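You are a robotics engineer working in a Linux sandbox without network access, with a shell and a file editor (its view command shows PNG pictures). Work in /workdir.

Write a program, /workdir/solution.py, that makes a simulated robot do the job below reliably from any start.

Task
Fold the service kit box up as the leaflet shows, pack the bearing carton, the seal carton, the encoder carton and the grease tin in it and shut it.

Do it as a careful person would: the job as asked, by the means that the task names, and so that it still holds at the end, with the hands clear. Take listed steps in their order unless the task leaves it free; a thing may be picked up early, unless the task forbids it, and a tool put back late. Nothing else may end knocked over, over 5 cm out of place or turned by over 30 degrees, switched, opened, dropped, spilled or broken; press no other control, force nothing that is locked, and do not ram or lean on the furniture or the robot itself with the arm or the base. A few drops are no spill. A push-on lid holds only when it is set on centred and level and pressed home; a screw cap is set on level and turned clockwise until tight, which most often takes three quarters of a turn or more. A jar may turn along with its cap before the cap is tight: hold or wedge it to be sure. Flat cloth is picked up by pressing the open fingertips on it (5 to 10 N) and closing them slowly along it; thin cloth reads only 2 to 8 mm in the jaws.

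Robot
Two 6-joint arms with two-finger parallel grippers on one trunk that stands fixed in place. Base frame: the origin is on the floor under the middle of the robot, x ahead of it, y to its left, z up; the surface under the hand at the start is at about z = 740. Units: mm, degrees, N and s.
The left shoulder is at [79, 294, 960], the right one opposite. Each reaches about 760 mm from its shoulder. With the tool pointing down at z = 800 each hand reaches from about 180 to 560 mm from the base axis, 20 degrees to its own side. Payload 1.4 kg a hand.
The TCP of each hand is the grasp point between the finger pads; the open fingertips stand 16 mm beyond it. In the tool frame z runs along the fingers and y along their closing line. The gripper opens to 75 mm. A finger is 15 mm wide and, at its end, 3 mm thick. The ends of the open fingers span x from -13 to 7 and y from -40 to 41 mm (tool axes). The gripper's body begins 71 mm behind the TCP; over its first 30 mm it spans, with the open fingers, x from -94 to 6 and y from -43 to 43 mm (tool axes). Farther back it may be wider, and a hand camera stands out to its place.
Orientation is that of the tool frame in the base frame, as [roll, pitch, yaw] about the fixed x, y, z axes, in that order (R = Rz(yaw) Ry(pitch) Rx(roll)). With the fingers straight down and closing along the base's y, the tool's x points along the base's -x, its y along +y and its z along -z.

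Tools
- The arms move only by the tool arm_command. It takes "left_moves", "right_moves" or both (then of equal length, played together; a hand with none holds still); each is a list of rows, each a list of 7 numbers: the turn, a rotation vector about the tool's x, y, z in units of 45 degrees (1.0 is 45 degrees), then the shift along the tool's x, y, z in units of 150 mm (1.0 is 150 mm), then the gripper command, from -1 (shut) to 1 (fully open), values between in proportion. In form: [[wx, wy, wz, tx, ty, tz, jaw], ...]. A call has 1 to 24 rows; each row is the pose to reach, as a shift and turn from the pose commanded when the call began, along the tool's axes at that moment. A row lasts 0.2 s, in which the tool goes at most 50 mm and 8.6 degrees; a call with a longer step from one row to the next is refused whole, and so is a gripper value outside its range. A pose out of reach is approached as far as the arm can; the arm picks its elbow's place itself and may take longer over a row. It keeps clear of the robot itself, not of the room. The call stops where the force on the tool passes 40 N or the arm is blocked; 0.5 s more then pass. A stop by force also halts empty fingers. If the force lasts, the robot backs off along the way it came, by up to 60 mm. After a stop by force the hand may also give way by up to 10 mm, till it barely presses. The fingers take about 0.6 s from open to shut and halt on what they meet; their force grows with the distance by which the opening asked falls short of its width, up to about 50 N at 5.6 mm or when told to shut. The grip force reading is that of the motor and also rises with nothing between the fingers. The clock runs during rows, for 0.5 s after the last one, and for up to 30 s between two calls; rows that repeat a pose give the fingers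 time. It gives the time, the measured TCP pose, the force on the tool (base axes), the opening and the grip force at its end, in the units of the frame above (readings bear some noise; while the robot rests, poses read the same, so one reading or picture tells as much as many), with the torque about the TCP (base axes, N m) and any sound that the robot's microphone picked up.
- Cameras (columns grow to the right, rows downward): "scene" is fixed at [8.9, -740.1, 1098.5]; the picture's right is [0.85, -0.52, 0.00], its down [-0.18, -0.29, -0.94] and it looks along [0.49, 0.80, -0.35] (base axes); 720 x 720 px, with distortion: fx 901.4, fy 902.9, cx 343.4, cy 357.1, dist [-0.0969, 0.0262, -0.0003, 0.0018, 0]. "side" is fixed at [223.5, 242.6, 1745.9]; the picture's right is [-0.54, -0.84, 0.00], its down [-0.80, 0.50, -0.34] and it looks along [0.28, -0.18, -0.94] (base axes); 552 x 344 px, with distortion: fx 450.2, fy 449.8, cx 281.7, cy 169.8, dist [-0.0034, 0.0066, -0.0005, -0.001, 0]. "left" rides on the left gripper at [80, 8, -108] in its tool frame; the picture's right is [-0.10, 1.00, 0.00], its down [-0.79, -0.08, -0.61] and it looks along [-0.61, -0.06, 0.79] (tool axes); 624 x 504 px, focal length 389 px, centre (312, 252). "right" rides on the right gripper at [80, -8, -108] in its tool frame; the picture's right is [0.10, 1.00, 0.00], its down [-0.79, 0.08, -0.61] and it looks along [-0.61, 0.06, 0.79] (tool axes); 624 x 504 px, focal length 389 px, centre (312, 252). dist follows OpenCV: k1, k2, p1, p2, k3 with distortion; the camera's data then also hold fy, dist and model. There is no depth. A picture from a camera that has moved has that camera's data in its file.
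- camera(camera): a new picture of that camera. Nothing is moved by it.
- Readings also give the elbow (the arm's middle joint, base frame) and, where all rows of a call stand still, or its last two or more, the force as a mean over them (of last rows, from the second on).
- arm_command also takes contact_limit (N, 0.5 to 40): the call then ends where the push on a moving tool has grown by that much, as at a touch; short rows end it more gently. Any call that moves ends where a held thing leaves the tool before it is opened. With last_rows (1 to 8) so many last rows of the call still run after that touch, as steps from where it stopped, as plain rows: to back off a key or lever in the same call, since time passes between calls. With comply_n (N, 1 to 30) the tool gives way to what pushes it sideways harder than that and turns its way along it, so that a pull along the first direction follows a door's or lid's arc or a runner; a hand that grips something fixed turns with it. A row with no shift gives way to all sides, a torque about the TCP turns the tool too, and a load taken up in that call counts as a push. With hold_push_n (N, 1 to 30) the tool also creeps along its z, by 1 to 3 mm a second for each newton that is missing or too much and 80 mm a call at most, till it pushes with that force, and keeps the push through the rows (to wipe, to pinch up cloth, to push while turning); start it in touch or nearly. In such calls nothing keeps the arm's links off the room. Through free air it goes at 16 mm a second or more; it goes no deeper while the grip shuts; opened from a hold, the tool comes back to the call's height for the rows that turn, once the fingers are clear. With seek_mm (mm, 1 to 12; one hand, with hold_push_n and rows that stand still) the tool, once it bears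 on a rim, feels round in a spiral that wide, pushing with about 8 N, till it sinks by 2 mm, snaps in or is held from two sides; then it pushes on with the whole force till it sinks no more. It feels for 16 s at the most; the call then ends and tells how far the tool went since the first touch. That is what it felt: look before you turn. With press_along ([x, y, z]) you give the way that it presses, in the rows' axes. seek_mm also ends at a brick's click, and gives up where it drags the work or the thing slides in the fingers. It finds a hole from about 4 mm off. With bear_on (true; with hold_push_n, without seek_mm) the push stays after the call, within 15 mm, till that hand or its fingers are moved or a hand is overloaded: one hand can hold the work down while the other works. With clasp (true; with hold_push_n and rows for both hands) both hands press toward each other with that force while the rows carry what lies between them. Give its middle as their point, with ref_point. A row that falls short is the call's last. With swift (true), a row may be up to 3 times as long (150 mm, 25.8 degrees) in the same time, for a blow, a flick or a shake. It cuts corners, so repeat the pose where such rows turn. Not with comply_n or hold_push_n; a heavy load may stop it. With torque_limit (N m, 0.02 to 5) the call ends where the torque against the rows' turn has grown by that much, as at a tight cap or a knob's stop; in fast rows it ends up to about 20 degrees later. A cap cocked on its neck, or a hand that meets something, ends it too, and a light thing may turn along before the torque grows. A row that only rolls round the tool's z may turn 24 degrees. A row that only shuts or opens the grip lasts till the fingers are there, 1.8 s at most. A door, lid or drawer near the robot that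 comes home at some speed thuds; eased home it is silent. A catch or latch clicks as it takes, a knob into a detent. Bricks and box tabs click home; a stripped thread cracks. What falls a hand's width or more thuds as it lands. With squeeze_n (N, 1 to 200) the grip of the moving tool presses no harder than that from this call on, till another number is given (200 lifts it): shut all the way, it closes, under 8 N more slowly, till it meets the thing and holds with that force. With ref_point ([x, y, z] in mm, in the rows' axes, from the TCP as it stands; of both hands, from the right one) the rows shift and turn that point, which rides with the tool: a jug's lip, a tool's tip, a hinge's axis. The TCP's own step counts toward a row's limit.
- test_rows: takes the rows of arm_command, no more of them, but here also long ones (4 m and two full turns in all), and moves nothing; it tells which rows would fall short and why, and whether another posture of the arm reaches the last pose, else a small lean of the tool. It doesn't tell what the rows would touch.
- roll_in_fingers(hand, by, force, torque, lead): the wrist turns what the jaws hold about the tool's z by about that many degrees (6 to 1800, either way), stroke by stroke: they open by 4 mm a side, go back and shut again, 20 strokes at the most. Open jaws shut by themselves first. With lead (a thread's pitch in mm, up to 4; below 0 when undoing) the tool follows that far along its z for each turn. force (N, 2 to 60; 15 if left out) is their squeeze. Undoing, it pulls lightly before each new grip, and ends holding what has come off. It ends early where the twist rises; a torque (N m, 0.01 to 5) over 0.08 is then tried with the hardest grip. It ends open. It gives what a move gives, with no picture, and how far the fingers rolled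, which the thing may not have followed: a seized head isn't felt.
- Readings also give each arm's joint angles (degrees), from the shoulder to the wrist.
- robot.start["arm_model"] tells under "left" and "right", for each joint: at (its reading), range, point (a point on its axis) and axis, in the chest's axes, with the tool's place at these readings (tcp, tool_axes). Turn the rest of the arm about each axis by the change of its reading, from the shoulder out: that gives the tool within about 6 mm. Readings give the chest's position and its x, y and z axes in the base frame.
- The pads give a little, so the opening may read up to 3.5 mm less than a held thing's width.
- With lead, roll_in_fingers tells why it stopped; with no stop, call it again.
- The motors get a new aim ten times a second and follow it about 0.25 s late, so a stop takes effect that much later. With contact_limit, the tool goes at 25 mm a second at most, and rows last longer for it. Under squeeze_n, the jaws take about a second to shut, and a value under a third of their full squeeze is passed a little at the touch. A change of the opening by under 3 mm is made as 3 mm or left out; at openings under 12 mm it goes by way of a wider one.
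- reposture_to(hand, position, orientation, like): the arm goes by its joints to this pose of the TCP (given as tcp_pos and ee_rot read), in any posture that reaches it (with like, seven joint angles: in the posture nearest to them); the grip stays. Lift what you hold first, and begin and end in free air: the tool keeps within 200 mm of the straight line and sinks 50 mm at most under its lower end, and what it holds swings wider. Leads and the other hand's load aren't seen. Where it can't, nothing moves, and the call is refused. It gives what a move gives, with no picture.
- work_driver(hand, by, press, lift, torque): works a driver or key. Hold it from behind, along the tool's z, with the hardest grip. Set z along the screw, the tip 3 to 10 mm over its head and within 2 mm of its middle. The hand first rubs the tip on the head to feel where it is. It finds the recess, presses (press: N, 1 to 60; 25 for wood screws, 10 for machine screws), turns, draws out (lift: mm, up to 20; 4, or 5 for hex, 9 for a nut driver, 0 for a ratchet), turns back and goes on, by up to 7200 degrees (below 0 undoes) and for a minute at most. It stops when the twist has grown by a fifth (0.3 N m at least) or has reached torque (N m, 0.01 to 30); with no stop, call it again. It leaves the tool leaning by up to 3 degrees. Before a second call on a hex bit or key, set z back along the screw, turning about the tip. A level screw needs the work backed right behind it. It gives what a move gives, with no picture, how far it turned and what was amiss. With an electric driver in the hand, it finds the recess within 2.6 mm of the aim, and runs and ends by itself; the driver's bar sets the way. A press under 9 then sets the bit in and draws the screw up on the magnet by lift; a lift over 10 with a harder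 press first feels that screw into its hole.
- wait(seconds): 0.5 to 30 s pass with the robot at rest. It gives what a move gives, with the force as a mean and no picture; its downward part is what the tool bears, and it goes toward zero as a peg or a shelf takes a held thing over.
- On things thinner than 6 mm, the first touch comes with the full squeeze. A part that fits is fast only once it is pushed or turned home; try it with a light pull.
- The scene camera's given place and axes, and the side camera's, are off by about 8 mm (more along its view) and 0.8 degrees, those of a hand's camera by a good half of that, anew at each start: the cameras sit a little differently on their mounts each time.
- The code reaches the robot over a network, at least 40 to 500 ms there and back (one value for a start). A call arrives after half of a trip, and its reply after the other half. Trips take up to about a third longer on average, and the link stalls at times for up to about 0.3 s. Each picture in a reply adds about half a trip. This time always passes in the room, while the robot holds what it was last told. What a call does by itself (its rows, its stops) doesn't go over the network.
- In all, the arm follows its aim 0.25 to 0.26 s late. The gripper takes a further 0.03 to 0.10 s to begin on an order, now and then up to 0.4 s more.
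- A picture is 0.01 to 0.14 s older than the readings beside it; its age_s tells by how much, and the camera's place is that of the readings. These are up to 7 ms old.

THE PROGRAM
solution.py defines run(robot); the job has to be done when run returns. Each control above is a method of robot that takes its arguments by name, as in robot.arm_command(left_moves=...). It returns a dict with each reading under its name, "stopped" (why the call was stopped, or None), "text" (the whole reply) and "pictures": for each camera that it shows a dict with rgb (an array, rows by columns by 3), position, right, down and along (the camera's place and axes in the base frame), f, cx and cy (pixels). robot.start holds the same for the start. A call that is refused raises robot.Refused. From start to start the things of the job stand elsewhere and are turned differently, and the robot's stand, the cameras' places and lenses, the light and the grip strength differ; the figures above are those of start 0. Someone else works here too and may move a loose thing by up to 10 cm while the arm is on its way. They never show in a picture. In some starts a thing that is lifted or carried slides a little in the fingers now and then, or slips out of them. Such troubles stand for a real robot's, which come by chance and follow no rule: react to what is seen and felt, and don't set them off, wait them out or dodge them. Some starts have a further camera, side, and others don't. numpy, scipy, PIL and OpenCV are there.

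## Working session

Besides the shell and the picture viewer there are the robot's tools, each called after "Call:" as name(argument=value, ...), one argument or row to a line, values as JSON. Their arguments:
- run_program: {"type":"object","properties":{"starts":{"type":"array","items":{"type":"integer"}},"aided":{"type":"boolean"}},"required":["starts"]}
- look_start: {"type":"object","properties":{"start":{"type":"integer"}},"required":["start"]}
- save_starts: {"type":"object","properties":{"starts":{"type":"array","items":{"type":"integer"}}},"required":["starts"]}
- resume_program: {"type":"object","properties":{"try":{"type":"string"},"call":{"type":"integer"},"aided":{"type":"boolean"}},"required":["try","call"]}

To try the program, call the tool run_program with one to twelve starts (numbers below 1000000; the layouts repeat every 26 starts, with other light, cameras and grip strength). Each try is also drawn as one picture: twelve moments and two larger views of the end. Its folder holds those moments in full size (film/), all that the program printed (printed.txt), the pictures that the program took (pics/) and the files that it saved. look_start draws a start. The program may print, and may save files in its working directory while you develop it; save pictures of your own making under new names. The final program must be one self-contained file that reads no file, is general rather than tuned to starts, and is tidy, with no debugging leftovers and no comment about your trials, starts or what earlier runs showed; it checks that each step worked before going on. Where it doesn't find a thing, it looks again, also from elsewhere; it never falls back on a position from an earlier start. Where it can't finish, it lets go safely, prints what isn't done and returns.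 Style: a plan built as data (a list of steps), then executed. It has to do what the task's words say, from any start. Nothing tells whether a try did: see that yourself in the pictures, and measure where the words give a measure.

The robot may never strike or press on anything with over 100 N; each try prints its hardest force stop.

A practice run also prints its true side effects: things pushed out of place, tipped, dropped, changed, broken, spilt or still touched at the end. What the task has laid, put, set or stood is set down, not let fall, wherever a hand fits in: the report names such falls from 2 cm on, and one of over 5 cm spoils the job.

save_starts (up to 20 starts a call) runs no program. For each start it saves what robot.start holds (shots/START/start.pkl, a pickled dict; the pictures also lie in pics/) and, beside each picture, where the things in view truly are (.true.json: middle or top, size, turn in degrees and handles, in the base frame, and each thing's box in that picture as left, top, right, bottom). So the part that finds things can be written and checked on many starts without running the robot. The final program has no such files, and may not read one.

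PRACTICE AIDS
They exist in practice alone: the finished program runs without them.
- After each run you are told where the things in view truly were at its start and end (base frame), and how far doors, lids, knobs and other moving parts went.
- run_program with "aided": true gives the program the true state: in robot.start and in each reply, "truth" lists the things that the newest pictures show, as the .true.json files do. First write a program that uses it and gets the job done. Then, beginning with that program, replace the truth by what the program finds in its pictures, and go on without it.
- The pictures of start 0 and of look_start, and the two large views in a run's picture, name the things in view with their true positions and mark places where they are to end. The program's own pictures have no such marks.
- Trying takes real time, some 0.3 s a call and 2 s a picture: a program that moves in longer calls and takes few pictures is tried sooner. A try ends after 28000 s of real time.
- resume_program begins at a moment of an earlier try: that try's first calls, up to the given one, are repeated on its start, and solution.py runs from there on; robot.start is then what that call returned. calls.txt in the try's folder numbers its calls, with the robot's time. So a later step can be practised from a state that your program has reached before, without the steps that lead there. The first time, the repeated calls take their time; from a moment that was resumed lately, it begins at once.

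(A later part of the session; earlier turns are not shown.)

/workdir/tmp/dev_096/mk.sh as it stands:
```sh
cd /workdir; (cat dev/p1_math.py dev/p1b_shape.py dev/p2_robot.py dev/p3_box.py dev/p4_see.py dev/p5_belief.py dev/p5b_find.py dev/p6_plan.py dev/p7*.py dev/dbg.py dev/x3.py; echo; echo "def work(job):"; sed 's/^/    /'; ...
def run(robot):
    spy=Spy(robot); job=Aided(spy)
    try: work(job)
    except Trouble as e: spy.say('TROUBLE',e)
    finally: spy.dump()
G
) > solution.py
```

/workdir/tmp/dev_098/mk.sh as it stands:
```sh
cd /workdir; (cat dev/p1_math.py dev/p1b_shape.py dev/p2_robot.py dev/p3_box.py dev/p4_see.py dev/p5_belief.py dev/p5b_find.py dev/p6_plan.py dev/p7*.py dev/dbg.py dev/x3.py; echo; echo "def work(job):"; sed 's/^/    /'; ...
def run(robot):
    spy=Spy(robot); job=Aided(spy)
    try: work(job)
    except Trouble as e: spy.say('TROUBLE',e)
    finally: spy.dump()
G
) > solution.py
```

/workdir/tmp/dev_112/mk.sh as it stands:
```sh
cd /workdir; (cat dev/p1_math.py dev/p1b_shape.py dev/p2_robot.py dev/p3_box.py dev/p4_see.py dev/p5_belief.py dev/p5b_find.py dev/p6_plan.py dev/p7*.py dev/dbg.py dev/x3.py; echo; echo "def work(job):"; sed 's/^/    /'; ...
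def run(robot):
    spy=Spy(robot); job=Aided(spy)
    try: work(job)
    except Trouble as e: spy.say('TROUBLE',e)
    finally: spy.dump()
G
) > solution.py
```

```bash
cd /workdir; cat dev/p7b_fold.py dev/p7c_hem.py
```

```text
# ------------------------------------------------- the sides, wings and flap

STARTED = 30.0


def flap_of(name):
    """How far a panel's edge is from its crease, and the places along the crease where it can be worked."""
    return {"side": (WALL, (-55, -28, 0, 28, 55)), "wing": (43.8, (205, 228, 250)),
            "flap": (44.4, (-30, 0, 30))}[name[:4]]


def over_foot(crease, foot, height, roll=0.0):
    return Goal(foot + height * crease.up, crease.axes(roll), OPEN, crease.inner_tip(OPEN))


class Pinch(Step):
    """The inner finger stands on the parent panel. The outer one is squeezed to the panel's
    edge and takes it up as the hand rolls."""
    comfort = 3.5

    @staticmethod
    def path(crease, inside, begin, turn):
        """As the hand rolls, the inner finger slides to the crease."""
        length, path = flap_of(crease.name)[0], []
        below = min(length * sind(begin), 16)
        for angle in np.linspace(begin, begin + turn, 10):
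            foot = crease.point - inside * np.interp(angle - begin, (10, 35), (1, 0.2)) * crease.out + CARD / 2 * crease.up
            span = crease.point + length * crease.ray(angle) - CARD / 2 * crease.ray(angle + 90) - foot
            width = math.sqrt(span @ span - below ** 2)
            roll = math.degrees(math.atan2(span @ crease.up, span @ crease.out) - math.atan2(below, width))
            lift = crease_moment(crease.name, angle - 0.7 * begin) / length * crease.ray(angle + 90)
            force = -24 * crease.up - np.interp(roll, (-2, 10), (2, 6)) * crease.out
            path.append(Goal(foot, crease.axes(roll), 0, crease.inner_tip(width), force, np.cross(span, lift) / 1000))
        return [replace(path[0], moment=np.cross(12 * crease.out, path[0].force) / 1000)] + path[1:]

    def workers(self, job, box):
        (length, places), ways = flap_of(self.name), []
        for (hand, crease, cost), turn in product(stances(box, self.name, places), (52, 40)):
            path = [replace(g, jaw=length + 10) for g in self.path(crease, 11, 10, turn)]
            goals = [over_foot(crease, path[0].point, h, -2.3) for h in (70, 0)] + path[:3] + path[-1:]
            ways.append(Way(hand, goals, cost + (52 - turn) / 20, (crease, turn)))
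        return ways

    def act(self, job, way):
        job.approach(way)
        hand, arm, length, turn = way.hand, job.arms[way.hand], flap_of(self.name)[0], way.detail[1]
        begin, crease = max(job.box.angles[self.name], 0), way.detail[0].on(job.box)
        foot = self.path(crease, 11 + begin / 3, begin, turn)[0].point
        shift = job.aim(hand, over_foot(crease, foot, 8 + length * sind(begin), -2.3)) * LEVEL
        stand = over_foot(crease, foot + shift, 0, -2.3)
        both = replace(stand, force=-13 * crease.up, moment=np.cross(25 * crease.out, -13 * crease.up) / 1000)
        job.land(hand, stand, both)
        job.move(hand, replace(both, jaw=0, offset=crease.inner_tip(length + 12), force=both.force - 2 * crease.out), hold=2, squeeze_n=5)
        job.note("touch", hand, crease)
        if arm.width > length * cosd(begin) + 3:
            path = self.path(crease, arm.width - length * cosd(begin), begin, turn)
            shift = (arm.at(crease.inner_tip(arm.width)) - path[0].point) * LEVEL
            job.move(hand, path[0].shifted(shift), step=12)
            for part in (path[:1], path[1:]):
                if not job.body.move(hand, *(g.shifted(shift) for g in part), turn=6, step=30, squeeze_n=18):
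                    break
                job.note("roll", hand, crease)
        foot = arm.at(crease.inner_tip(arm.width))
        job.move(hand, replace(over_foot(crease, foot, 0, 15), force=-5 * crease.up), *(over_foot(crease, foot, h) for h in (8, 70)))
        job.look(hand, folds={self.name: (begin - 5, 80)})


@dataclass
class Fold(Step):
    """The inner finger stands on the parent panel. The jaws close on a panel that has been started, first on its
    edge and then on its outer face, so that their opening sets its angle. It is taken as far as `end`."""
    end: float = 135.0
    comfort = 1.4

    def path(self, crease, inside, begin):
        length, foot, path = flap_of(crease.name)[0], crease.point - inside * crease.out + CARD / 2 * crease.up, []
        for angle in np.linspace(begin, self.end if inside > 40 else min(self.end, 135), 9):
            roll = np.interp(angle, (begin, max(begin + 35, 110), 150, 172), (0, 38, 38, 30))
            line, face = crease.ray(roll), crease.ray(angle - 90)
            width = ((crease.point - foot) @ face + CARD / 2) / (line @ face) + 1.5 * sind(roll)
            if angle - roll < 90:
                width = (crease.point + length * crease.ray(angle) + CARD / 2 * face - foot) @ line
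            width, (weight, pull) = min(width, OPEN), (20, 2) if angle < 115 else (16, 5)
            path.append(Goal(foot, crease.axes(roll), width - 1.5, crease.inner_tip(width), -weight * crease.up - pull * crease.out))
        return path

    def reach_in(self, angle):
        """How far inside the crease the inner finger can stand while the outer one clears the panel's edge."""
        return min(OPEN - 8 - flap_of(self.name)[0] * cosd(angle), 48)

    def workers(self, job, box):
        ways, begin = [], max(box.angles[self.name], 35)
        for hand, crease, cost in stances(box, self.name, flap_of(self.name)[1]):
            path = self.path(crease, self.reach_in(begin), begin)
            ways.append(Way(hand, [over_foot(crease, path[0].point, 70), path[0], path[3], path[5], path[-1]], cost, crease))
        return ways

    def act(self, job, way):
        job.approach(way)
        hand, begin, crease = way.hand, job.box.angles[self.name], way.detail.on(job.box)
        foot = self.path(crease, self.reach_in(begin), begin)[0].point
        shift = job.aim(hand, over_foot(crease, foot, flap_of(self.name)[0] * sind(begin) + 8)) * LEVEL
        stand = over_foot(crease, foot + shift, 0)
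        job.land(hand, stand, replace(stand, force=-10 * crease.up))
        landed = job.arms[hand].at(stand.offset)
        path = self.path(crease, (crease.point - landed) @ crease.out, begin)
        path, back = [g.shifted(crease.axis * ((landed - g.point) @ crease.axis)) for g in path], []
        job.note("stand", hand, crease)
        for part in (path[:1], path[1:3], path[3:5], path[5:7], path[7:8], path[8:], path[8:]):
            if not job.body.move(hand, *part, step=20, turn=4, squeeze_n=30):
                break
            job.note("at w%.1f" % part[-1].jaw, hand, crease)
            back = [replace(part[0], force=0.75 * part[0].force)] + back[:2]
        job.move(hand, *back, replace(over_foot(crease, path[0].point, 0), force=-4 * crease.up),
                 *(over_foot(crease, path[0].point + 6 * crease.out, height) for height in (10, 75)))
        job.look(hand, folds={self.name: (begin - 5, 110)})


class Press(Step):
    """The shut fingers push a standing side far over, so that it stays upright. The other hand holds the box down."""

    def goal(self, crease, rest, angle):
        """From where its ears meet the flat walls, a side resists more and more."""
        moment = crease_moment(self.name, angle) * np.clip((angle - rest) / 55, 0, 1) + 22 * max(angle - 136, 0)
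        lever, off, normal = np.interp(angle, (90, 130), (38, 43)), 4.5 + 14 * sind(max(100 - angle, 0)), crease.ray(angle + 90)
        return Goal(crease.point + lever * crease.ray(angle) - off * normal, crease.axes(-6), 0, tip_point(crease.lean), moment / lever * normal)

    def done(self, job):
        """Each try gains less than the one before, and the rolled wall can pull the rest."""
        return job.box.angles[self.name] > self.least - 2 * self.tries

    def beside(self, crease, rest):
        return self.goal(crease, rest, rest).shifted(12 * crease.out)

    def creases(self):
        return {self.name: (60, 100), tuple(family(self.name)[1:]): (-35, 0)}

    def workers(self, job, box):
        ways, rest = [], box.angles[self.name]
        for hand, crease, cost in stances(box, self.name, flap_of(self.name)[1]):
            beside = self.beside(crease, rest)
            ways.append(Way(hand, [beside.shifted(45 * EZ), beside, *(self.goal(crease, rest, a) for a in (100, 130, 155))], cost, crease))
        return ways

    def helpers(self, job, box):
        inward = -Crease(box, self.name, 0).out
        far = np.sign(inward @ box.axes[:, 0])
        return pin_ways(box, [(far * u, v, 16) for u in (0, 45) for v in (-110, -40, 40, 110)], 8 * inward)

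    def mismatch(self, worker, helper):
        return ((helper.detail[1] - worker.detail.stance[0]) / 90) ** 2

    def act(self, job, worker, helper):
        hand, down = worker.hand, pin(job, helper)
        job.approach(worker)
        rest, crease = job.box.angles[self.name], worker.detail.on(job.box)
        end, beside = overfold(self.angle) + (rest > 76) * min(self.angle - rest, 6), self.beside(crease, rest)
        shift = job.aim(hand, beside)
        for angle in (*np.arange(rest + 10, end - 5, 12), end, end):
            shift = shift + 0.7 * np.clip(braced(job, hand, [self.goal(crease, rest, angle)], shift, down, step=15), -15, 15)
            job.note("%.0f" % angle, hand, crease)
        eased = self.goal(crease, rest, 115).slack()
        job.follow({hand: [self.goal(crease, rest, 130), eased, eased.shifted(45 * EZ)], helper.hand: [down]}, step=20)
        job.look(hand, folds=self.creases())
        unpin(job, helper.hand, down)


# ----------------------------------------------------------------- the ears

class Twist(Step):
    """Pinch an ear and twist it in, while the other hand holds the box down."""

    def goal(self, box, grip, angle, jaw):
        """The fingers come down along the crease and lie on both faces of the ear."""
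        camera, lean = grip
        crease = Crease(box, self.name, 119 * np.sign(PANELS[self.name].outline[0, 0]))
        down, ray = -np.sign(crease.axis[2]) * crease.axis, crease.ray(angle)
        axes = np.column_stack([camera * ray, camera * np.cross(down, ray), down]) @ rot(EY, -lean)
        return Goal(crease.point + 40 * ray, axes, jaw)

    def creases(self):
        return {self.name: (-15, 115), PANELS[self.name].parent: (70, 98)}

    def sweep(self, box, ahead):
        """Where the twist begins and ends. The jaws may come down `ahead` of the ear, which their closing then turns."""
        rest = box.angles[self.name]
        return rest + ahead, overfold(self.angle) + (rest > 45) * min((self.angle - rest) / 2, 10)

    def workers(self, job, box):
        ways = []
        for ahead, camera, lean in product((0, 25)[:1 + (box.angles[self.name] < 45)], (1, -1), (-30, -15, 0, 15, 30)):
            begin, end = self.sweep(box, ahead)
            turns = (begin, 45 + ahead), (max(begin, 45), 3), (self.angle, 26), (110, 3), (end, 3)
            goals = [self.goal(box, (camera, lean), *turn) for turn in turns]
            goals = [goals[0].shifted(65 * EZ), *goals, goals[2].shifted(65 * EZ)]
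            ways += [Way(hand, goals, ahead / 60 + abs(lean) / 60, ((camera, lean), ahead)) for hand in HANDS]
        return ways

    def helpers(self, job, box):
        return pin_ways(box, [(u, -np.sign(PANELS[self.name].pivot[1]) * v, 14) for u in (-45, 0, 45) for v in (30, 110, 160)])

    def mismatch(self, worker, helper):
        return np.linalg.norm(helper.goals[-1].point - worker.goals[3].point) / 300

    def act(self, job, worker, helper):
        hand, (grip, ahead), down = worker.hand, worker.detail, pin(job, helper)
        job.approach(worker)
        (begin, end), eased = self.sweep(job.box, ahead), self.angle + 18
        at = partial(self.goal, job.box, grip)
        astride = at(begin, 45 + ahead)
        shift = job.aim(hand, astride.shifted(34 * EZ))
        job.move(hand, astride.shifted(shift), step=15)
        job.move(hand, astride.shifted(shift, jaw=0), hold=3, squeeze_n=30)
        job.note("  pinched", job.arms[hand].width)
        job.move(hand, *[at(angle, 0) for angle in np.linspace(begin, end, int(end - begin) // 8 + 1)], turn=8.4, hold=12)
        job.note("  twisted", job.arms[hand].width, job.arms[hand].load.round(), job.spy.angles())
        job.move(hand, *[at(angle, 0) for angle in np.linspace(end, eased, 7)], turn=8.4)
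        job.move(hand, at(eased, 26), at(eased, 26), at(self.angle, 26), at(self.angle, 26).shifted(65 * EZ))
        job.look(hand, folds=self.creases())
        unpin(job, helper.hand, down)


# ----------------------------------------------------- the rolled front wall
# Its state is the front wall's angle and the curl: the sum of the two creases of its top.
# The first of these is the softer one and bends first.

FRONT_PANELS = ("front", "top", "inner", "side+", "side-", "front ear+", "front ear-")


def curled(box, wall, curl):
    top = min(0.83 * curl, 88)
    return box.folded({"front": wall, "top": top, "inner": curl - top})


class FrontStep(Step):
    """The helping hand holds the floor down behind the working one."""

    def helpers(self, job, box):
        spots = [(u, v, np.clip(800 / (HALF_V - v) + 4, 12, 25)) for u, v in product((-45, -15, 15, 45), (-5, 20, 45))]
        return pin_ways(box, spots, 14 * box.axes[:, 1])

    def creases(self):
        return {"front": (0, 95), "top": (15, 90), "inner": (0, 105)}

    def mismatch(self, worker, helper):
        return (helper.detail[1] / 45) ** 2 + ((helper.detail[0] - worker.detail.stance[0]) / 50) ** 2


class Curl(FrontStep):
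    """The outer finger's pad pushes on the inner wall's edge and takes it off the table, by `least` millimetres."""
    EDGE_V, JAW = -192.2, 40.0
    # How the three creases bend as the edge goes up, and the push that this takes.
    SHAPES = ((0, 0, 0, 8), (6, 6, 6, 9), (10, 14, 12, 9), (11, 26, 15, 8), (11, 38, 16, 7), (11, 50, 17, 6), (10, 60, 18, 5))

    @classmethod
    def path(cls, box, crease):
        path, rest = [], max(box.angles["top"] + box.angles["inner"], 0)
        for wall, top, inner, push in cls.SHAPES:
            shape = box.folded({"front": wall, "top": top + rest * (1 - top / 90), "inner": inner})
            point = shape.on("inner", crease.stance[0], cls.EDGE_V, -CARD / 2) - 57 * sind(rest) * EZ
            path.append(Goal(point, crease.axes(0.4 * top - 10), cls.JAW, crease.outer_tip(cls.JAW), -push * crease.out + 2 * EZ * (0 < top < 20)))
        return [path[0].slack().shifted(11 * crease.out)] + path

    def done(self, job):
        return job.box.on("inner", 0, self.EDGE_V)[2] > TABLE + self.least

    def touched(self):
        return family("front")

    def creases(self):
        return {"front": (0, 25), "top": (0, 50)}

    def workers(self, job, box):
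        ways = []
        for hand, crease, cost in stances(box, "front", (-15, 0, 15), (-20, -8, 8, 20, 32)):
            path = self.path(box, crease)
            ways.append(Way(hand, [path[0].shifted(60 * EZ), *path[:2], path[-1]], cost, crease))
        return ways

    def act(self, job, worker, helper):
        hand, down = worker.hand, pin(job, helper)
        job.approach(worker)
        crease = worker.detail.on(job.box)
        beside, *path = self.path(job.box, crease)
        shift = job.aim(hand, beside.shifted(6 * EZ)) * LEVEL
        job.move(hand, beside.shifted(shift, force=-4 * EZ), path[0].shifted(shift, force=-4 * EZ - 3 * crease.out), step=8)
        job.note("touch", hand, crease)
        for part in ([replace(path[0], force=path[0].force - 4 * EZ)] + path, path[-1:]):
            shift = shift + 0.8 * np.clip(braced(job, hand, part, shift, down, step=25) * LEVEL, -12, 12)
            job.note("", hand, crease)
        away = replace(worker.goals[0], point=beside.point + 85 * EZ + 15 * crease.out)
        job.follow({hand: [path[-1].slack().shifted(15 * crease.out), away], helper.hand: [down]}, step=45)
        job.look(hand, folds=self.creases())
        unpin(job, helper.hand, down)


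class Hoist(FrontStep):
    """Take the inner wall by its faces, curl it over, and draw the front wall up by it."""

    @staticmethod
    def path(box, crease):
        def goal(wall, curl):
            point = curled(box, wall, curl).on("inner", crease.stance[0], -ROLL_V - 30)
            return Goal(point, crease.axes(np.clip(wall + curl - 90, -58, 18)), 0)

        first = box.angles["front"], box.angles["top"] + box.angles["inner"]
        return [goal(*shape) for shape in (first, (10, 60), (8, 80), (5, 108), (25, 90), (45, 66), (62, 50), (45, 47), (30, 46))]

    def done(self, job):
        angles = job.box.angles
        return angles["front"] > self.least and angles["top"] + angles["inner"] > 33

    def outcome(self, box):
        return curled(box, self.angle, 46)

    def workers(self, job, box):
        ways = []
        for hand, crease, cost in stances(box, "front", (-15, 0, 15), (-20, -8, 8, 20, 32)):
            path = self.path(box, crease)
            goals = [drawn_back(path[0], 60), drawn_back(path[0], 0), path[3], path[6], drawn_back(path[-1], 45)]
            ways.append(Way(hand, goals, cost, crease))
        return ways

    def act(self, job, worker, helper):
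        hand, down = worker.hand, pin(job, helper)
        job.approach(worker)
        path = self.path(job.box, worker.detail.on(job.box))
        shift = job.aim(hand, drawn_back(path[0], 35))
        job.move(hand, drawn_back(path[0], 0).shifted(shift), step=20)
        job.move(hand, path[0].shifted(shift), hold=3, squeeze_n=40)
        for part in (path[1:4], path[3:4], path[4:7], path[6:7]):
            shift = shift + 0.8 * np.clip(braced(job, hand, part, shift, down), -20, 20)
            job.note("", hand, worker.detail)
        job.move(hand, *path[7:], *(drawn_back(path[-1], by) for by in (0, 0, 45)))
        job.look(hand, folds={"front": (0, 50), "top": (20, 60)})
        unpin(job, helper.hand, down)


class Roll(FrontStep):
    """Stand the front wall up, roll its inner wall in over the ears, and press the tabs home."""
    LEAN = -20.0
    # The hand's roll, the outer fingertip's height, the opening, and how hard the hand pushes inward and down.
    CLOSING = ((-66, 36, 66, 8, 2), (-54, 31, 62, 6, 3), (-43, 29, 59, 3, 4), (-30, 26, 54, 1, 6), (-16, 23, 47, 1, 8),
               (-4, 20, 37, 3, 10), (0, 15, 30, 5, 12), (0, 9, 25, 6, 14))
    # The opening, the squeeze that brings the tabs over their slots, and the press on the wall's top.
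    LATCHING = ((0, 50, 0), (0, 13, 0), (0, 13, 12), (0, 13, 22), (0, 13, 28), (0, 13, 33), (15, 13, 28), (15, 13, 33),
                (24, 13, 26), (0, 50, 0), (0, 13, 22), (0, 13, 33), (15, 13, 28), (15, 13, 33))

    @staticmethod
    def raising(box, crease):
        """The outer fingertip stands the front wall up, while the inner one passes over the inner wall."""
        path, rest = [], np.clip(box.angles["front"], 22, 60)
        for wall in [*np.linspace(rest, 80, 8), 85]:
            normal, push = crease.ray(wall + 90), min(0.16 * (wall - rest), 0.06 * wall + 1.7)
            force = push * (normal - np.interp(wall, (45, 65), (0, 0.45)) * crease.ray(wall))
            path.append(Goal(crease.point + 45 * crease.ray(wall) - 1.5 * normal, crease.axes(-61 - wall / 12), OPEN, crease.outer_tip(OPEN), force))
        return [path[0].shifted(40 * crease.out)] + path

    def closing(self, crease):
        """The outer fingertip backs the front wall. The hand rolls about it and the jaws close,
        so that the inner fingertip bears on the inner wall's face and takes it round and down over the ears."""
        path = []
        for roll, high, width, inward, press in self.CLOSING:
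            outer, axes = crease.point + high * EZ + CARD * crease.out, crease.axes(roll)
            span = axes @ (crease.inner_tip(width) - crease.outer_tip(width))
            path.append(Goal(outer, axes, width, crease.outer_tip(width), -inward * crease.out - press * EZ, np.cross(span, -press * EZ) / 1000))
        return path

    def latching(self, box, crease, jaw, press=0.0):
        """The hand leans over till its body bears on the wall's top."""
        axes, tips, heel = Crease(box, "front", *crease.stance[:2], self.LEAN).axes(0), vec(-5, 0, TIP), vec(-94, 0, -71)
        lever = axes @ (heel - tips)
        return Goal(crease.point + (WALL + 3 - lever[2]) * EZ - 3.5 * crease.out, axes, jaw, tips,
                    -press * EZ - 4 * crease.out, np.cross(lever, -press * EZ) / 1000)

    def touched(self):
        return FRONT_PANELS

    def outcome(self, box):
        return box.folded({**dict.fromkeys(FRONT_PANELS, 90), "top": 80, "inner": 100})

    def done(self, job):
        return job.box.angles["front"] > 84 and job.box.angles["top"] + job.box.angles["inner"] > 165

    def workers(self, job, box):
        ways = []
        for camera, lean, hand in product((1, -1), (-8, 0, 8, 20, 32), HANDS):
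            crease = Crease(box, "front", -40 * camera, camera, lean)
            up, close = self.raising(box, crease), self.closing(crease)
            goals = [up[0].shifted(20 * EZ + 15 * crease.out), up[1], up[-1], close[0], close[4], close[-1],
                     self.latching(box, crease, 10, 30), wall_grip(crease, self.outcome(box), 40).shifted(60 * EZ)]
            ways.append(Way(hand, goals, abs(lean) / 60, crease))
        return ways

    def act(self, job, worker, helper):
        hand, arm, down = worker.hand, job.arms[worker.hand], pin(job, helper)
        job.approach(worker)
        box, crease = job.box, worker.detail.on(job.box)

        def check():
            tip = arm.at(crease.outer_tip(arm.width)) - crease.point
            if tip[2] > WALL - 2 or tip @ crease.out < -8:
                raise Trouble("the fingertip has slipped over the wall's top")

        start, *path = self.raising(box, crease)
        shift, turn = job.aim(hand, start), 0.0
        for goal in path:
            shift = shift + 0.6 * braced(job, hand, [goal], shift, down, step=12)
            job.note("", hand, crease)
        job.ck()
        job.body.sounds.clear()
        for goal in self.closing(crease):
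            for _ in range(3):
                check()
                told = goal.shifted(shift, axes=rot(crease.axis, turn) @ goal.axes)
                job.follow({hand: [told], helper.hand: [bracing(down, goal.force)]}, step=15, squeeze_n=35)
                miss, lag = job.miss(hand, goal), turn_of(goal.axes @ arm.pose()[1].T) @ crease.axis
                shift, turn = np.clip(shift + 0.5 * miss, -30, 30), np.clip(turn + 0.6 * lag, -14, 14)
                job.note("w%.0f" % goal.jaw, hand, crease)
                if np.radians(lag) * goal.jaw - miss[2] < 5:
                    break
        check()
        job.ck()
        leant = self.latching(box, crease, 25).shifted(5 * EZ)
        job.follow({hand: [goal.slack().shifted(shift * LEVEL / 2), leant], helper.hand: [down]}, step=15)
        shift = np.clip(job.miss(hand, leant), -8, 8) * LEVEL
        job.note("leant", hand, crease)
        for jaw, squeeze, press in self.LATCHING:
            if "click" not in job.body.sounds:
                job.body.move(hand, self.latching(box, crease, jaw, press).shifted(shift), step=15, hold=4 if squeeze > 20 else 1, squeeze_n=squeeze)
                job.note("w%d s%d p%d" % (jaw, squeeze, press), hand, crease)
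        latched = "click" in job.body.sounds
        for name in FRONT_PANELS * latched:
            job.belief.assume([FOLD[name]], self.outcome(box).angles[name], 3.0)
        free = self.latching(box, crease, 40).slack().shifted(shift)
        job.move(hand, replace(free, jaw=arm.jaw), free, free, worker.goals[-1])
        unpin(job, helper.hand, down)
        if latched:
            job.look(hand, "scene")
        else:
            job.review(self.creases())
```

```bash
cd /workdir; cat dev/p7d_lid.py dev/p7e_pack.py dev/x3.py dev/dbg.py
```

```text
# ------------------------------------------------------------------ the lid

class LidStep(Step):
    """The helping hand holds the box by a wall, at its front."""

    def touched(self):
        return family("back")

    def creases(self):
        return {"back": (0, 45), "lid": (0, 25)}

    def helpers(self, job, box):
        return hold_ways(box, {"front": (-40, 0, 40), "side+": (-48,), "side-": (-48,)})

    def rank_helpers(self, job, ways, box):
        return job.plan(ways, box, FRONT_PANELS)

    def act(self, job, worker, helper):
        grip = hold(job, helper)
        job.move(helper.hand, replace(grip, force=-12 * EZ))
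        job.approach(worker)
        self.work(job, worker)
        release(job, helper.hand, grip)
        job.look(worker.hand, helper.hand, folds=self.creases())


class Peel(LidStep):
    """Take the lid off the table by its flap."""

    def done(self, job):
        return lid_slope(job.box) > self.least

    @staticmethod
    def path(box, crease, end):
        shapes = [box.folded({"back": back, "lid": min(back / 2, 10), "flap": box.angles["flap"] - min(back / 4, 5)})
                  for back in np.linspace(box.angles["back"], end, 8)]
        return [wall_grip(crease, shape, 0) for shape in shapes]

    def workers(self, job, box):
        ways = []
        for (hand, crease, cost), end in product(stances(box, "flap", (-25, 0, 25)), (55, 48, 42)):
            path = self.path(box, crease, end)
            goals = [drawn_back(path[0], 55), drawn_back(path[0], 0), path[-1], drawn_back(path[2], 55)]
            ways.append(Way(hand, goals, cost + (55 - end) / 8, (crease, end)))
        return ways

    def work(self, job, way):
        hand, path = way.hand, self.path(job.box, *way.detail)
        shift = job.aim(hand, drawn_back(path[0], 35))
        job.move(hand, path[0].shifted(shift, jaw=36), step=20)
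        job.move(hand, path[0].shifted(shift), hold=3, squeeze_n=20)
        job.move(hand, *path)
        job.aim(hand, path[-1], 3)
        job.move(hand, *path[:1:-1], *(drawn_back(path[2], by) for by in (0, 0, 55)))


# The lid's way: the back wall's angle and the lid's, how far along the lid the leading fingertip is,
# the hand's roll, its opening and its push. At the end the other finger stands behind the back wall.
LID_WAY = np.array([(8, 0, 125, -70, 0, 0), (20, 2, 124, -70, 0, 0.5), (32, 6, 120, -70, 0, 1), (50, 9, 100, -66, 0, 1.5),
                    (75, 10, 78, -58, 0, 2), (91, 14, 62, -48, 0, 2.5), (90, 30, 60, -42, OPEN, 2.5), (90, 45, 60, -38, OPEN, 3),
                    (90, 68, 60, -38, OPEN, 3.5), (90, 90, 60, -34, OPEN, 6)])
FLEX = 0.4  # mm that a fingertip yields to each newton without the readings showing it


def lid_slope(box):
    return box.angles["back"] + box.angles["lid"]


def lid_goal(box, crease, slope):
    """The leading fingertip on the lid's outer face, when the lid has turned this far in all."""
    back, lid, along, roll, jaw, push = (np.interp(slope, LID_WAY[:, :2].sum(1), column) for column in LID_WAY.T)
    crease, shape = crease.on(box), box.folded({"back": back, "lid": lid})
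    off = np.interp(slope, (8, 22, 38, 140, 150), (17, 11, 4, 3.5, 1.5))
    point = shape.on("lid", crease.stance[0], LID_V + along, FLEX * push - off)
    return Goal(point, crease.axes(roll), jaw, vec(0, crease.camera * jaw / 2, TIP), push * crease.ray(slope + 90))


def push_ways(box, end):
    ways = []
    for hand, crease, _ in stances(box, "back", (-30, 0, 30), (-40, -25, -10, 10, 25, 40)):
        goals = [lid_goal(box, crease, slope) for slope in np.linspace(lid_slope(box), end, 5)]
        behind = goals[0].slack().shifted(85 * crease.out)
        ways.append(Way(hand, [behind] + goals, (abs(crease.lean) + abs(crease.stance[0])) / 60, crease))
    return ways


def push_lid(job, way, begin, end, shifts):
    for slope in [s for s in (30, 50, 70, 88, 104, 120, 135, 144, 150, 155) if begin + 3 < s <= end]:
        job.track({way.hand: lid_goal(job.box, way.detail, slope)}, shifts, step=20)
        job.note("  slope %.0f" % slope, shifts[way.hand].round(), job.arms[way.hand].load.round(), job.spy.angles())


def get_under_lid(job, way):
    first = lid_goal(job.box, way.detail, lid_slope(job.box))
    job.move(way.hand, first.shifted(job.aim(way.hand, first.slack().shifted(85 * way.detail.out), 2) - 3 * EZ))


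class Raise(LidStep):
    """Push the lid up till the back wall stands, which sets its crease."""

    def workers(self, job, box):
        return push_ways(box, 104)

    def rank_helpers(self, job, ways, box):
        return job.plan(ways, box.folded({"back": 90, "lid": 18}), FRONT_PANELS)

    def work(self, job, way):
        get_under_lid(job, way)
        push_lid(job, way, lid_slope(job.box), 104, {way.hand: np.zeros(3)})
        back = [lid_goal(job.box, way.detail, slope).slack() for slope in (85, 70, 55, 40)]
        job.move(way.hand, *back, back[-1].shifted(70 * way.detail.out))


class Shut(Step):
    """One hand pushes the lid over. The other one first keeps the box from sliding, then steers the flap in."""
    LEAN, TUCK = 54.0, 155.0

    def done(self, job):
        return lid_slope(job.box) > 172 and job.box.angles["flap"] > 72

    def touched(self):
        return family("back")

    def creases(self):
        return {"back": (20, 95), "lid": (0, 95)}

    def from_front(self, box, v, height, push=0.0):
        """The open hand leans so far that its fingers' sloping edges stand upright."""
        return Goal(box.at(0, v, height), tool_axes(box.yaw - 90, self.LEAN), OPEN, vec(-1, 0, TIP), push * box.axes[:, 1])

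    def on_flap(self, box, slope, flap, push):
        """The fingertips on the flap's outer face, near its edge."""
        shape = box.folded({"back": 90, "lid": slope - 90, "flap": flap})
        _, v, height = (shape.on("flap", 0, FLAP_V + 35, -CARD / 2) - box.at(0, 0)) @ box.axes
        return self.from_front(box, v, max(height, 60), push)

    def workers(self, job, box):
        return push_ways(box, self.TUCK)

    def helpers(self, job, box):
        goals = [self.from_front(box, v, height) for v, height in ((-118, 36), (-83, 36), (-64, 68))]
        return [Way(hand, goals) for hand in HANDS]

    def rank_helpers(self, job, ways, box):
        return job.plan(ways, box, family("back"))

    def act(self, job, worker, helper):
        front, rear, shifts = helper.hand, worker.hand, {worker.hand: np.zeros(3)}
        job.approach(helper)
        ahead, stop = -job.box.axes[:, 1], self.from_front(job.box, -HALF_V - CARD / 2, 36)
        job.move(front, stop.shifted(job.aim(front, stop.shifted(10 * ahead)) - ahead), step=8)
        job.approach(worker)
        get_under_lid(job, worker)
        push_lid(job, worker, lid_slope(job.box), 135, shifts)
        job.ck()
        job.look(front, folds={"back": (85, 95), "lid": (25, 65)})
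        box = job.box
        beside = self.on_flap(box, self.TUCK, box.angles["flap"], 0).shifted(20 * ahead)
        job.move(front, job.arms[front].goal.shifted(30 * ahead), beside.shifted(15 * ahead))
        push_lid(job, worker, 135, self.TUCK, shifts)
        shifts[front] = job.aim(front, beside)
        for slope, flap, push in ((155, 76, 1), (155, 90, 2), (156, 104, 3), (160, 103, 3), (164, 101, 3), (168, 98, 3), (171, 96, 2)):
            on_lid, on_flap = lid_goal(box, worker.detail, slope), self.on_flap(box, slope, flap, push)
            job.track({front: on_flap, rear: replace(on_lid, force=on_lid.force + 0.5 * push * ahead)}, shifts, 0.5, step=10)
            job.note("  tuck", slope, flap, [shifts[h].round() for h in (front, rear)], job.spy.angles())
        free = on_flap.slack().shifted(shifts[front])
        job.follow({front: [free, free.shifted(40 * ahead + 10 * EZ)], rear: [on_lid.shifted(shifts[rear])]}, step=12)
        home = lid_goal(box, worker.detail, 180).shifted(shifts[rear])
        job.move(rear, home, step=12, hold=3)
        job.move(rear, home.slack(), home.slack().shifted(70 * EZ - 30 * ahead))
        for name in ("wing+", "wing-", "flap"):
            job.belief.assume([FOLD[name]], 89, 1.0)
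        job.look(front, rear, folds={"back": (80, 95), "lid": (55, 95)})


# ------------------------------------------------------------------ packing

CELLS = {"encoder carton": (-39, 33), "grease tin": (40, 36), "seal carton": (40, -29), "bearing carton": (-40, -33)}
CARRY_LEANS = (-20, 0, 15, 30, 40, 48)
PAD = vec(-1, 0, 9)


class Pack(Step):
    """Put a thing down in its corner of the box."""

    def done(self, job):
        """It lies in the box, clear of where the wings and the flap will come."""
        if self.name not in job.things:
            return False
        thing = job.things[self.name]
        points = corners((-1, 1), (-1, 1), [0]) * thing.half * (0.8 if "tin" in self.name else 1) @ thing.axes.T + thing.centre
        return bool((np.abs((points - job.box.at(0, 4)) @ job.box.axes)[:, :2] < (83, 72)).all())

    def creases(self):
        return {}

    def prepare(self, job):
        job.find(self.name)

    def outcome(self, box):
        return box

    @staticmethod
    def astride(foot, facing, lean, jaw):
        """The middle of the pads over a place, and the fingertips just clear of it."""
        axes = tool_axes(facing, lean)
        return Goal(foot + (3.5 + (axes @ (PAD - tip_point(lean)))[2]) * EZ, axes, jaw, PAD)

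    def grasp(self, thing, turn, lean):
        return self.astride(thing.centre - thing.half[2] * EZ, heading(thing.axes[:, 0]) + turn, lean, OPEN)

    def pickers(self, job):
        thing, ways, round_ = job.things[self.name], [], "tin" in self.name
        for turn, lean, hand in product(range(0, 360, 15), CARRY_LEANS, HANDS):
            width, askew = 2 * thing.half[int((turn + 45) % 180 < 90)], 0 if round_ else abs(wrap(4 * turn)) / 4
            if width < 55 and askew < 20:
                down = self.grasp(thing, turn, lean)
                ways.append(Way(hand, [down.shifted(85 * EZ), down], abs(lean - 5) / 60 + askew / 10, (turn, lean, width)))
        return ways

    def workers(self, job, box):
        ways = []
        for facing, lean, hand in product(range(0, 360, 90), CARRY_LEANS, HANDS):
            down = self.astride(box.at(*CELLS[self.name]), box.yaw + facing, lean, 60)
            ways.append(Way(hand, [down.shifted(85 * EZ), down], 0.5 * ("encoder" in self.name and facing % 180 > 0), (facing, lean)))
        return ways

    def choose(self, job, box):
        picks, places = job.plan(self.pickers(job), job.box, [self.name]), job.plan(self.workers(job, box), box, CELLS)
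        pairs = [(a, b) for a, b in product(picks, places) if a.hand == b.hand and a.detail[1] == b.detail[1]]
        if not pairs:
            raise Trouble("it cannot be both taken and set down")
        pick, place = min(pairs, key=lambda pair: pair[0].cost + pair[1].cost)
        return replace(pick, cost=0.0), place

    def act(self, job, pick, place):
        hand, arm, (turn, lean, width), cell = pick.hand, job.arms[pick.hand], pick.detail, CELLS[self.name]
        before = job.things[self.name]
        job.travel(hand, pick.goals[0])
        if not job.spot(self.name, job.look(hand), before.centre, 60):
            raise Trouble("it is not where it was")
        thing = job.things[self.name]
        turned = wrap(2 * (heading(thing.axes[:, 0]) - heading(before.axes[:, 0]))) / 2
        if thing.half[0] - thing.half[1] < 3:
            turned, width = wrap(4 * turned) / 4, 2 * thing.half[0]
        if np.linalg.norm(thing.centre - before.centre) > 25 or abs(turned) > 20:
            raise Trouble("it has moved")
        down = self.grasp(replace(thing, axes=before.axes), turn + turned, lean)
        down = down.shifted(job.aim(hand, down.shifted(24 * EZ)))
        job.move(hand, down, step=15)
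        job.move(hand, replace(down, jaw=0), hold=3, squeeze_n=20)
        job.note("  gripped", arm.width, width, arm.at(down.offset).round(), arm.load.round(1))
        if abs(arm.width - width) > 9:
            raise Trouble("the fingers did not close on it")
        job.held[hand] = self.name
        job.move(hand, down.shifted(85 * EZ, jaw=0), carrying=True)
        job.travel(hand, replace(place.goals[0], jaw=0))
        job.look(hand)
        down = self.astride(job.box.at(*cell), job.box.yaw + place.detail[0], lean, 0)
        down = down.shifted(job.aim(hand, down.shifted(60 * EZ)))
        job.move(hand, down.shifted(10 * EZ), replace(down, force=-5 * EZ), step=15, carrying=True)
        job.note("  set", arm.width, (arm.at(down.offset) - job.box.at(*cell, 4)).round(), arm.load.round(1))
        job.held[hand] = None
        job.move(hand, replace(down, jaw=width + 12), hold=2)
        job.move(hand, down.shifted(85 * EZ, jaw=width + 12))
        if not job.spot(self.name, job.look(hand), down.point, 90):
            raise Trouble("it is not seen in the box")
        job.note("  at", ((job.things[self.name].centre - job.box.at(0, 0)) @ job.box.axes).round())


TRUE={'side-':'left side','side+':'right side','front ear-':'left front ear','front ear+':'right front ear','back ear-':'left back ear','back ear+':'right back ear','front':'front wall','top':'wall top','inner':'inner wall','back':'back wall','lid':'lid','wing-':'left lid wing','wing+':'right lid wing','flap':'lid flap'}
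SHORT={n:''.join(w[0] for w in n.split())+(n[-1] if n[-1] in '+-' else n[1]) for n in TRUE}
import time,copy
HELP=False; DEEP=False
def defl(a): return '%.0fmm %.0f°'%(np.linalg.norm(a.commanded[0]-a.read_tcp),np.linalg.norm(turn_of(a.commanded[1].T@a.read_axes)))
def plain(v):
    if isinstance(v,(Goal,Block)): return ('$',type(v).__name__,dict(v.__dict__))
    return {k:plain(x) for k,x in v.items()} if isinstance(v,dict) else copy.deepcopy(v)
def unplain(v):
    if isinstance(v,tuple) and len(v)==3 and isinstance(v[0],str) and v[0]=='$': return globals()[v[1]](**v[2])
    return {k:unplain(x) for k,x in v.items()} if isinstance(v,dict) else copy.deepcopy(v)
def state(j): return plain({'arms':{h:a.__dict__ for h,a in j.arms.items()},'belief':{k:v for k,v in j.belief.__dict__.items() if k!='body'},'job':{k:v for k,v in j.__dict__.items() if k not in('body','arms','belief','spy','t0','plan_')}})
def set_state(j,d):
    d=unplain(d); j.__dict__.update(d['job']); j.belief.__dict__.update(d['belief'])
    for h,a in j.arms.items(): a.__dict__.update(d['arms'][h])
class Aided(Job):
    def __init__(s,spy):
        if not {'left','right'}<=set(spy.start.get('pictures') or {}): spy.start=pickle.load(open('/workdir/shots/17/start.pkl','rb'))
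        super().__init__(spy); s.spy=spy; s.t0=time.time()
    def compare(s):
        T=s.spy.T; b=s.box
        if '' not in T: return 'box %.0f,%.0f,%.1f '%(*b.centre,b.yaw)+' '.join('%s=%.0f'%(SHORT[n],b.angles[n]) for n in TRUE if b.angles[n]>1.5)
        t=T['']; out='box %.0f,%.0f,%.0f d(%.0f,%.0f,%.1f) '%(*b.centre,b.yaw,*(b.centre-t['centre'][:2]),wrap(2*(b.yaw-t['yaw']))/2)
        for n in TRUE:
            v=T.get(TRUE[n],{'now':0})['now']
            if max(v,b.angles[n])>1.5: out+='%s=%.0f%s '%(SHORT[n],v,'(%+.0f)'%(b.angles[n]-v) if abs(b.angles[n]-v)>2.5 else '')
        return out
    def survey(s):
        views=super().survey(); T=s.spy.T
        s.spy.say('survey',s.compare(),'edge',s.edge,[agreement(v,s.box) for v in views],[(n[0],None if b is None else (b.centre-T[n]['centre'] if n in T else b.centre)[:2].round().tolist()) for n,b in s.things.items()],{h:a.error.round(1).tolist() for h,a in s.arms.items()},'t=%.0f/%.0f'%(s.body.reply['time'],time.time()-s.t0)); s.ck()
    def look(s,*cams,**kw):
        d,n,t=state(s),s.spy.n,time.process_time(); tips={h:(a.at()-s.box.at(0,0))@s.box.axes for h,a in s.arms.items()}; views=None
        try:
            views=super().look(*cams,**kw); return views
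        finally:
            pickle.dump((d,cams,kw,dict(s.spy.T),s.spy.n),open(f'look_{n}.pkl','wb'))
            jump=[((s.arms[h].at()-s.box.at(0,0))@s.box.axes-tips[h]).round().astype(int).tolist() for h in cams if h in HANDS]
            s.spy.say('look',''.join(c[0] for c in cams),','.join(SHORT[n] for n in named(kw.get('folds') or {})),jump,'LOST' if views is None else [agreement(v,s.box) for v in views],s.compare(),'t=%.0f/%.0f/%.1f'%(s.body.reply['time'],time.time()-s.t0,time.process_time()-t))
            if HELP and '' in s.spy.T:
                for n in TRUE:
                    v=s.spy.T.get(TRUE[n],{'now':0})['now']
                    if abs(v-s.box.angles[n])>6: s.belief.assume([FOLD[n]],v,1.0); s.spy.say('HELPED',n)
    def note(s,tag,*a):
        if len(a)==2 and isinstance(a[1],Crease):
            h,c=a; m=s.arms[h]; o=s.arms[other(h)]; R=m.pose()[1]; f=lambda off:'(%.0f,%.0f)'%((m.at(off)-c.point)@c.out,(m.at(off)-c.point)@c.up)
            s.spy.say('  ',tag,'out',f(c.outer_tip(m.width)),'in',f(c.inner_tip(m.width)),'ph%.0f'%math.degrees(math.atan2(R[:,2]@c.out,-R[:,2]@c.up)),'w%.0f S%.0f'%(m.width,m.grip),m.load.round().astype(int).tolist(),defl(m),'|',o.load.round().astype(int).tolist(),s.spy.angles())
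            if DEEP:
                dq=inverse(h,*m.commanded)-m.q; pl,sp,tcp,_=chain(h,m.q); J=np.hstack([np.cross(sp,tcp-pl)/1000,sp]); W=-np.r_[m.load,s.body.reply[h+'_wrist_torque']]
                s.spy.say('      dq',dq.round(1).tolist(),'Kdq',(np.radians(dq)*JOINT_STIFFNESS).round(2).tolist(),'tau',(J@W).round(2).tolist())
        else: s.spy.say(tag,*a)
    def ck(s): pickle.dump((state(s),s.spy.T),open(f'ck_{s.spy.n}.pkl','wb')); s.spy.say('CHECKPOINT',s.spy.n)
    def back(s,run,n):
        d,s.spy.T=pickle.load(open(f'/workdir/runs/{run}/ck_{n}.pkl','rb')); set_state(s,d); s.spy.n=n
def from_step(job,name,count=99,attempts=1):
    global ATTEMPTS, effort
    ATTEMPTS=attempts; keep=effort; effort=lambda *a:(0,None); plan=make_plan(job); effort=keep
    job.spy.say('LEFT',[str(s) for s in carry_out(job,plan[[str(s) for s in plan].index(name):][:count])])


# ---- development aids
import pickle, os, glob
class Spy:
    """Wraps the robot: counts calls, keeps the truth, logs."""
    def __init__(s, robot):
        s.r=robot; s.start=robot.start; s.Refused=robot.Refused; s.n=0; s.T={}; s.log=[]; s.take(robot.start); s.f=open('trace.txt','w')
    def take(s, r):
        new={t['name'].replace('service kit box','').strip():t for t in r.get('truth') or []}
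        s.T.update(new)
        if '' in s.T:
            b=s.T['']; R=rot(EZ,b['yaw']); loc=lambda p:(np.array(p)-b['centre'])@R
            for child,parent,k,sg,h in (('lid','back wall',1,1,81.6),('wall top','front wall',1,-1,81.6)):
                if child in new and parent not in new:
                    p=loc(new[child]['pivot']); s.T[parent]={'now':math.degrees(math.atan2(p[2],sg*p[k]-h))}
    def __getattr__(s, name):
        def call(**kw):
            r=getattr(s.r,name)(**kw); s.n+=1; s.take(r)
            s.log.append((s.n,name,{k:v for k,v in r.items() if k!='pictures'},{c:{k:v for k,v in p.items() if k!='rgb'} for c,p in (r.get('pictures') or {}).items()}))
            for x in r['text'].split('\n'):
                if 'reach' in x or 'heard' in x or 'leant' in x or x.startswith('stopped'): s.say('   !',x[:150])
            return r
        return call
    def say(s,*a):
        print(s.n,*a,file=s.f); s.f.flush()
    def ang(s,*names): return '/'.join('%.0f'%s.T[x]['now'] if x in s.T else '?' for x in names)
    def box(s):
        t=s.T['']; return vec(t['centre'][0],t['centre'][1],743),t['yaw']
    def angles(s):
        if '' not in s.T: return ''
        t=s.T['']; return ' '.join(f"{''.join(w[0] for w in k.split())}={v['now']:.0f}" for k,v in s.T.items() if 'now' in v and abs(v['now'])>1.5)+" @%.0f,%.0f,%.0f"%(*t['centre'][:2],t['yaw'])
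    def dump(s): pickle.dump(s.log,open('log.pkl','wb'))
```

```bash
cd /workdir; ls runs | tail -12; for r in 110_start1 110_start3 110_start17; do grep -o 't=[0-9]*/[0-9]*/[0-9.]*' runs/$r/trace.txt | tail -1; grep -o 't=[0-9]*/[0-9]*/[0-9.]*' runs/$r/trace.txt | awk -F/ '{s+=$3} END {print "looks",NR,"cpu",s}'; wc -l runs/$r/calls.txt; ls runs/$r/pics | grep -c png; done; cat dev/br.sh; df -h /workdir | tail -1; bash dev/mk.sh < tmp/full.txt; python3 -c "import solution"
```

```text
105_start3
106_start3
107_start3
108_start3
109_start3
110_start1
110_start17
110_start22
110_start3
110_start6
111_start3
112_start17
t=931/1102/114.6
looks 68 cpu 249.2
515 runs/110_start1/calls.txt
117
t=779/987/138.4
looks 54 cpu 242.4
392 runs/110_start3/calls.txt
89
t=884/1070/94.4
looks 60 cpu 213.6
446 runs/110_start17/calls.txt
100
#!/bin/bash
# brief: steps, troubles, helped, last look of each step
f=/workdir/runs/$1/trace.txt
python3 - $f ${2:-0} <<'PY'
import sys,re
L=[l.rstrip().replace('np.float64','') for l in open(sys.argv[1]) if l[0].isdigit() and int(l.split()[0])>=int(sys.argv[2])]
last=None;looks=0
def short(l):
    m=re.search(r'box (\S+) (d\(\S+\))?(.*?)t=(\d+)',l)
    if not m: return ''
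    return '@'+m[1]+' '+' '.join(x for x in m[3].split() if re.search(r'\([+-](\d\d|[5-9])\)',x) or x.split('=')[0] in names)+' t='+m[4]
names=[];out=''
for l in L:
    w=l.split()
    if w[1]=='look':
        if len(w)>3 and not w[3].startswith('['): names=w[3].split(','); out+=' '+'/'.join(re.search(r' '+re.escape(n)+r'=(\S+)',l)[1] if re.search(r' '+re.escape(n)+r'=(\S+)',l) else '0' for n in names)
        if 'LOST' in l: out+=' LOST@'+w[0]
        last=l
    elif w[1]=='==':
        names=[]
        if out: print(out,short(last) if last else '')
        out=w[0]+' '+re.sub(r"[\[\]' ]|<.*?>| at 0x\w+>",'',l[l.index('['):]).replace('left','L').replace('right','R'); out=w[0]+' '+l[l.index('==')+3:l.index('[')]+out[len(w[0]):]+' ->'
    elif w[1] in('TROUBLE','HELPED','LEFT','awkward') or (w[1]=='!' and 'click' not in l):
        out+=' {'+' '.join(w[:1]+w[1:])[:95]+'}'
print(out,short(last) if last else '')
PY
/dev/vda        252G  4.7G   77G   6% /
```

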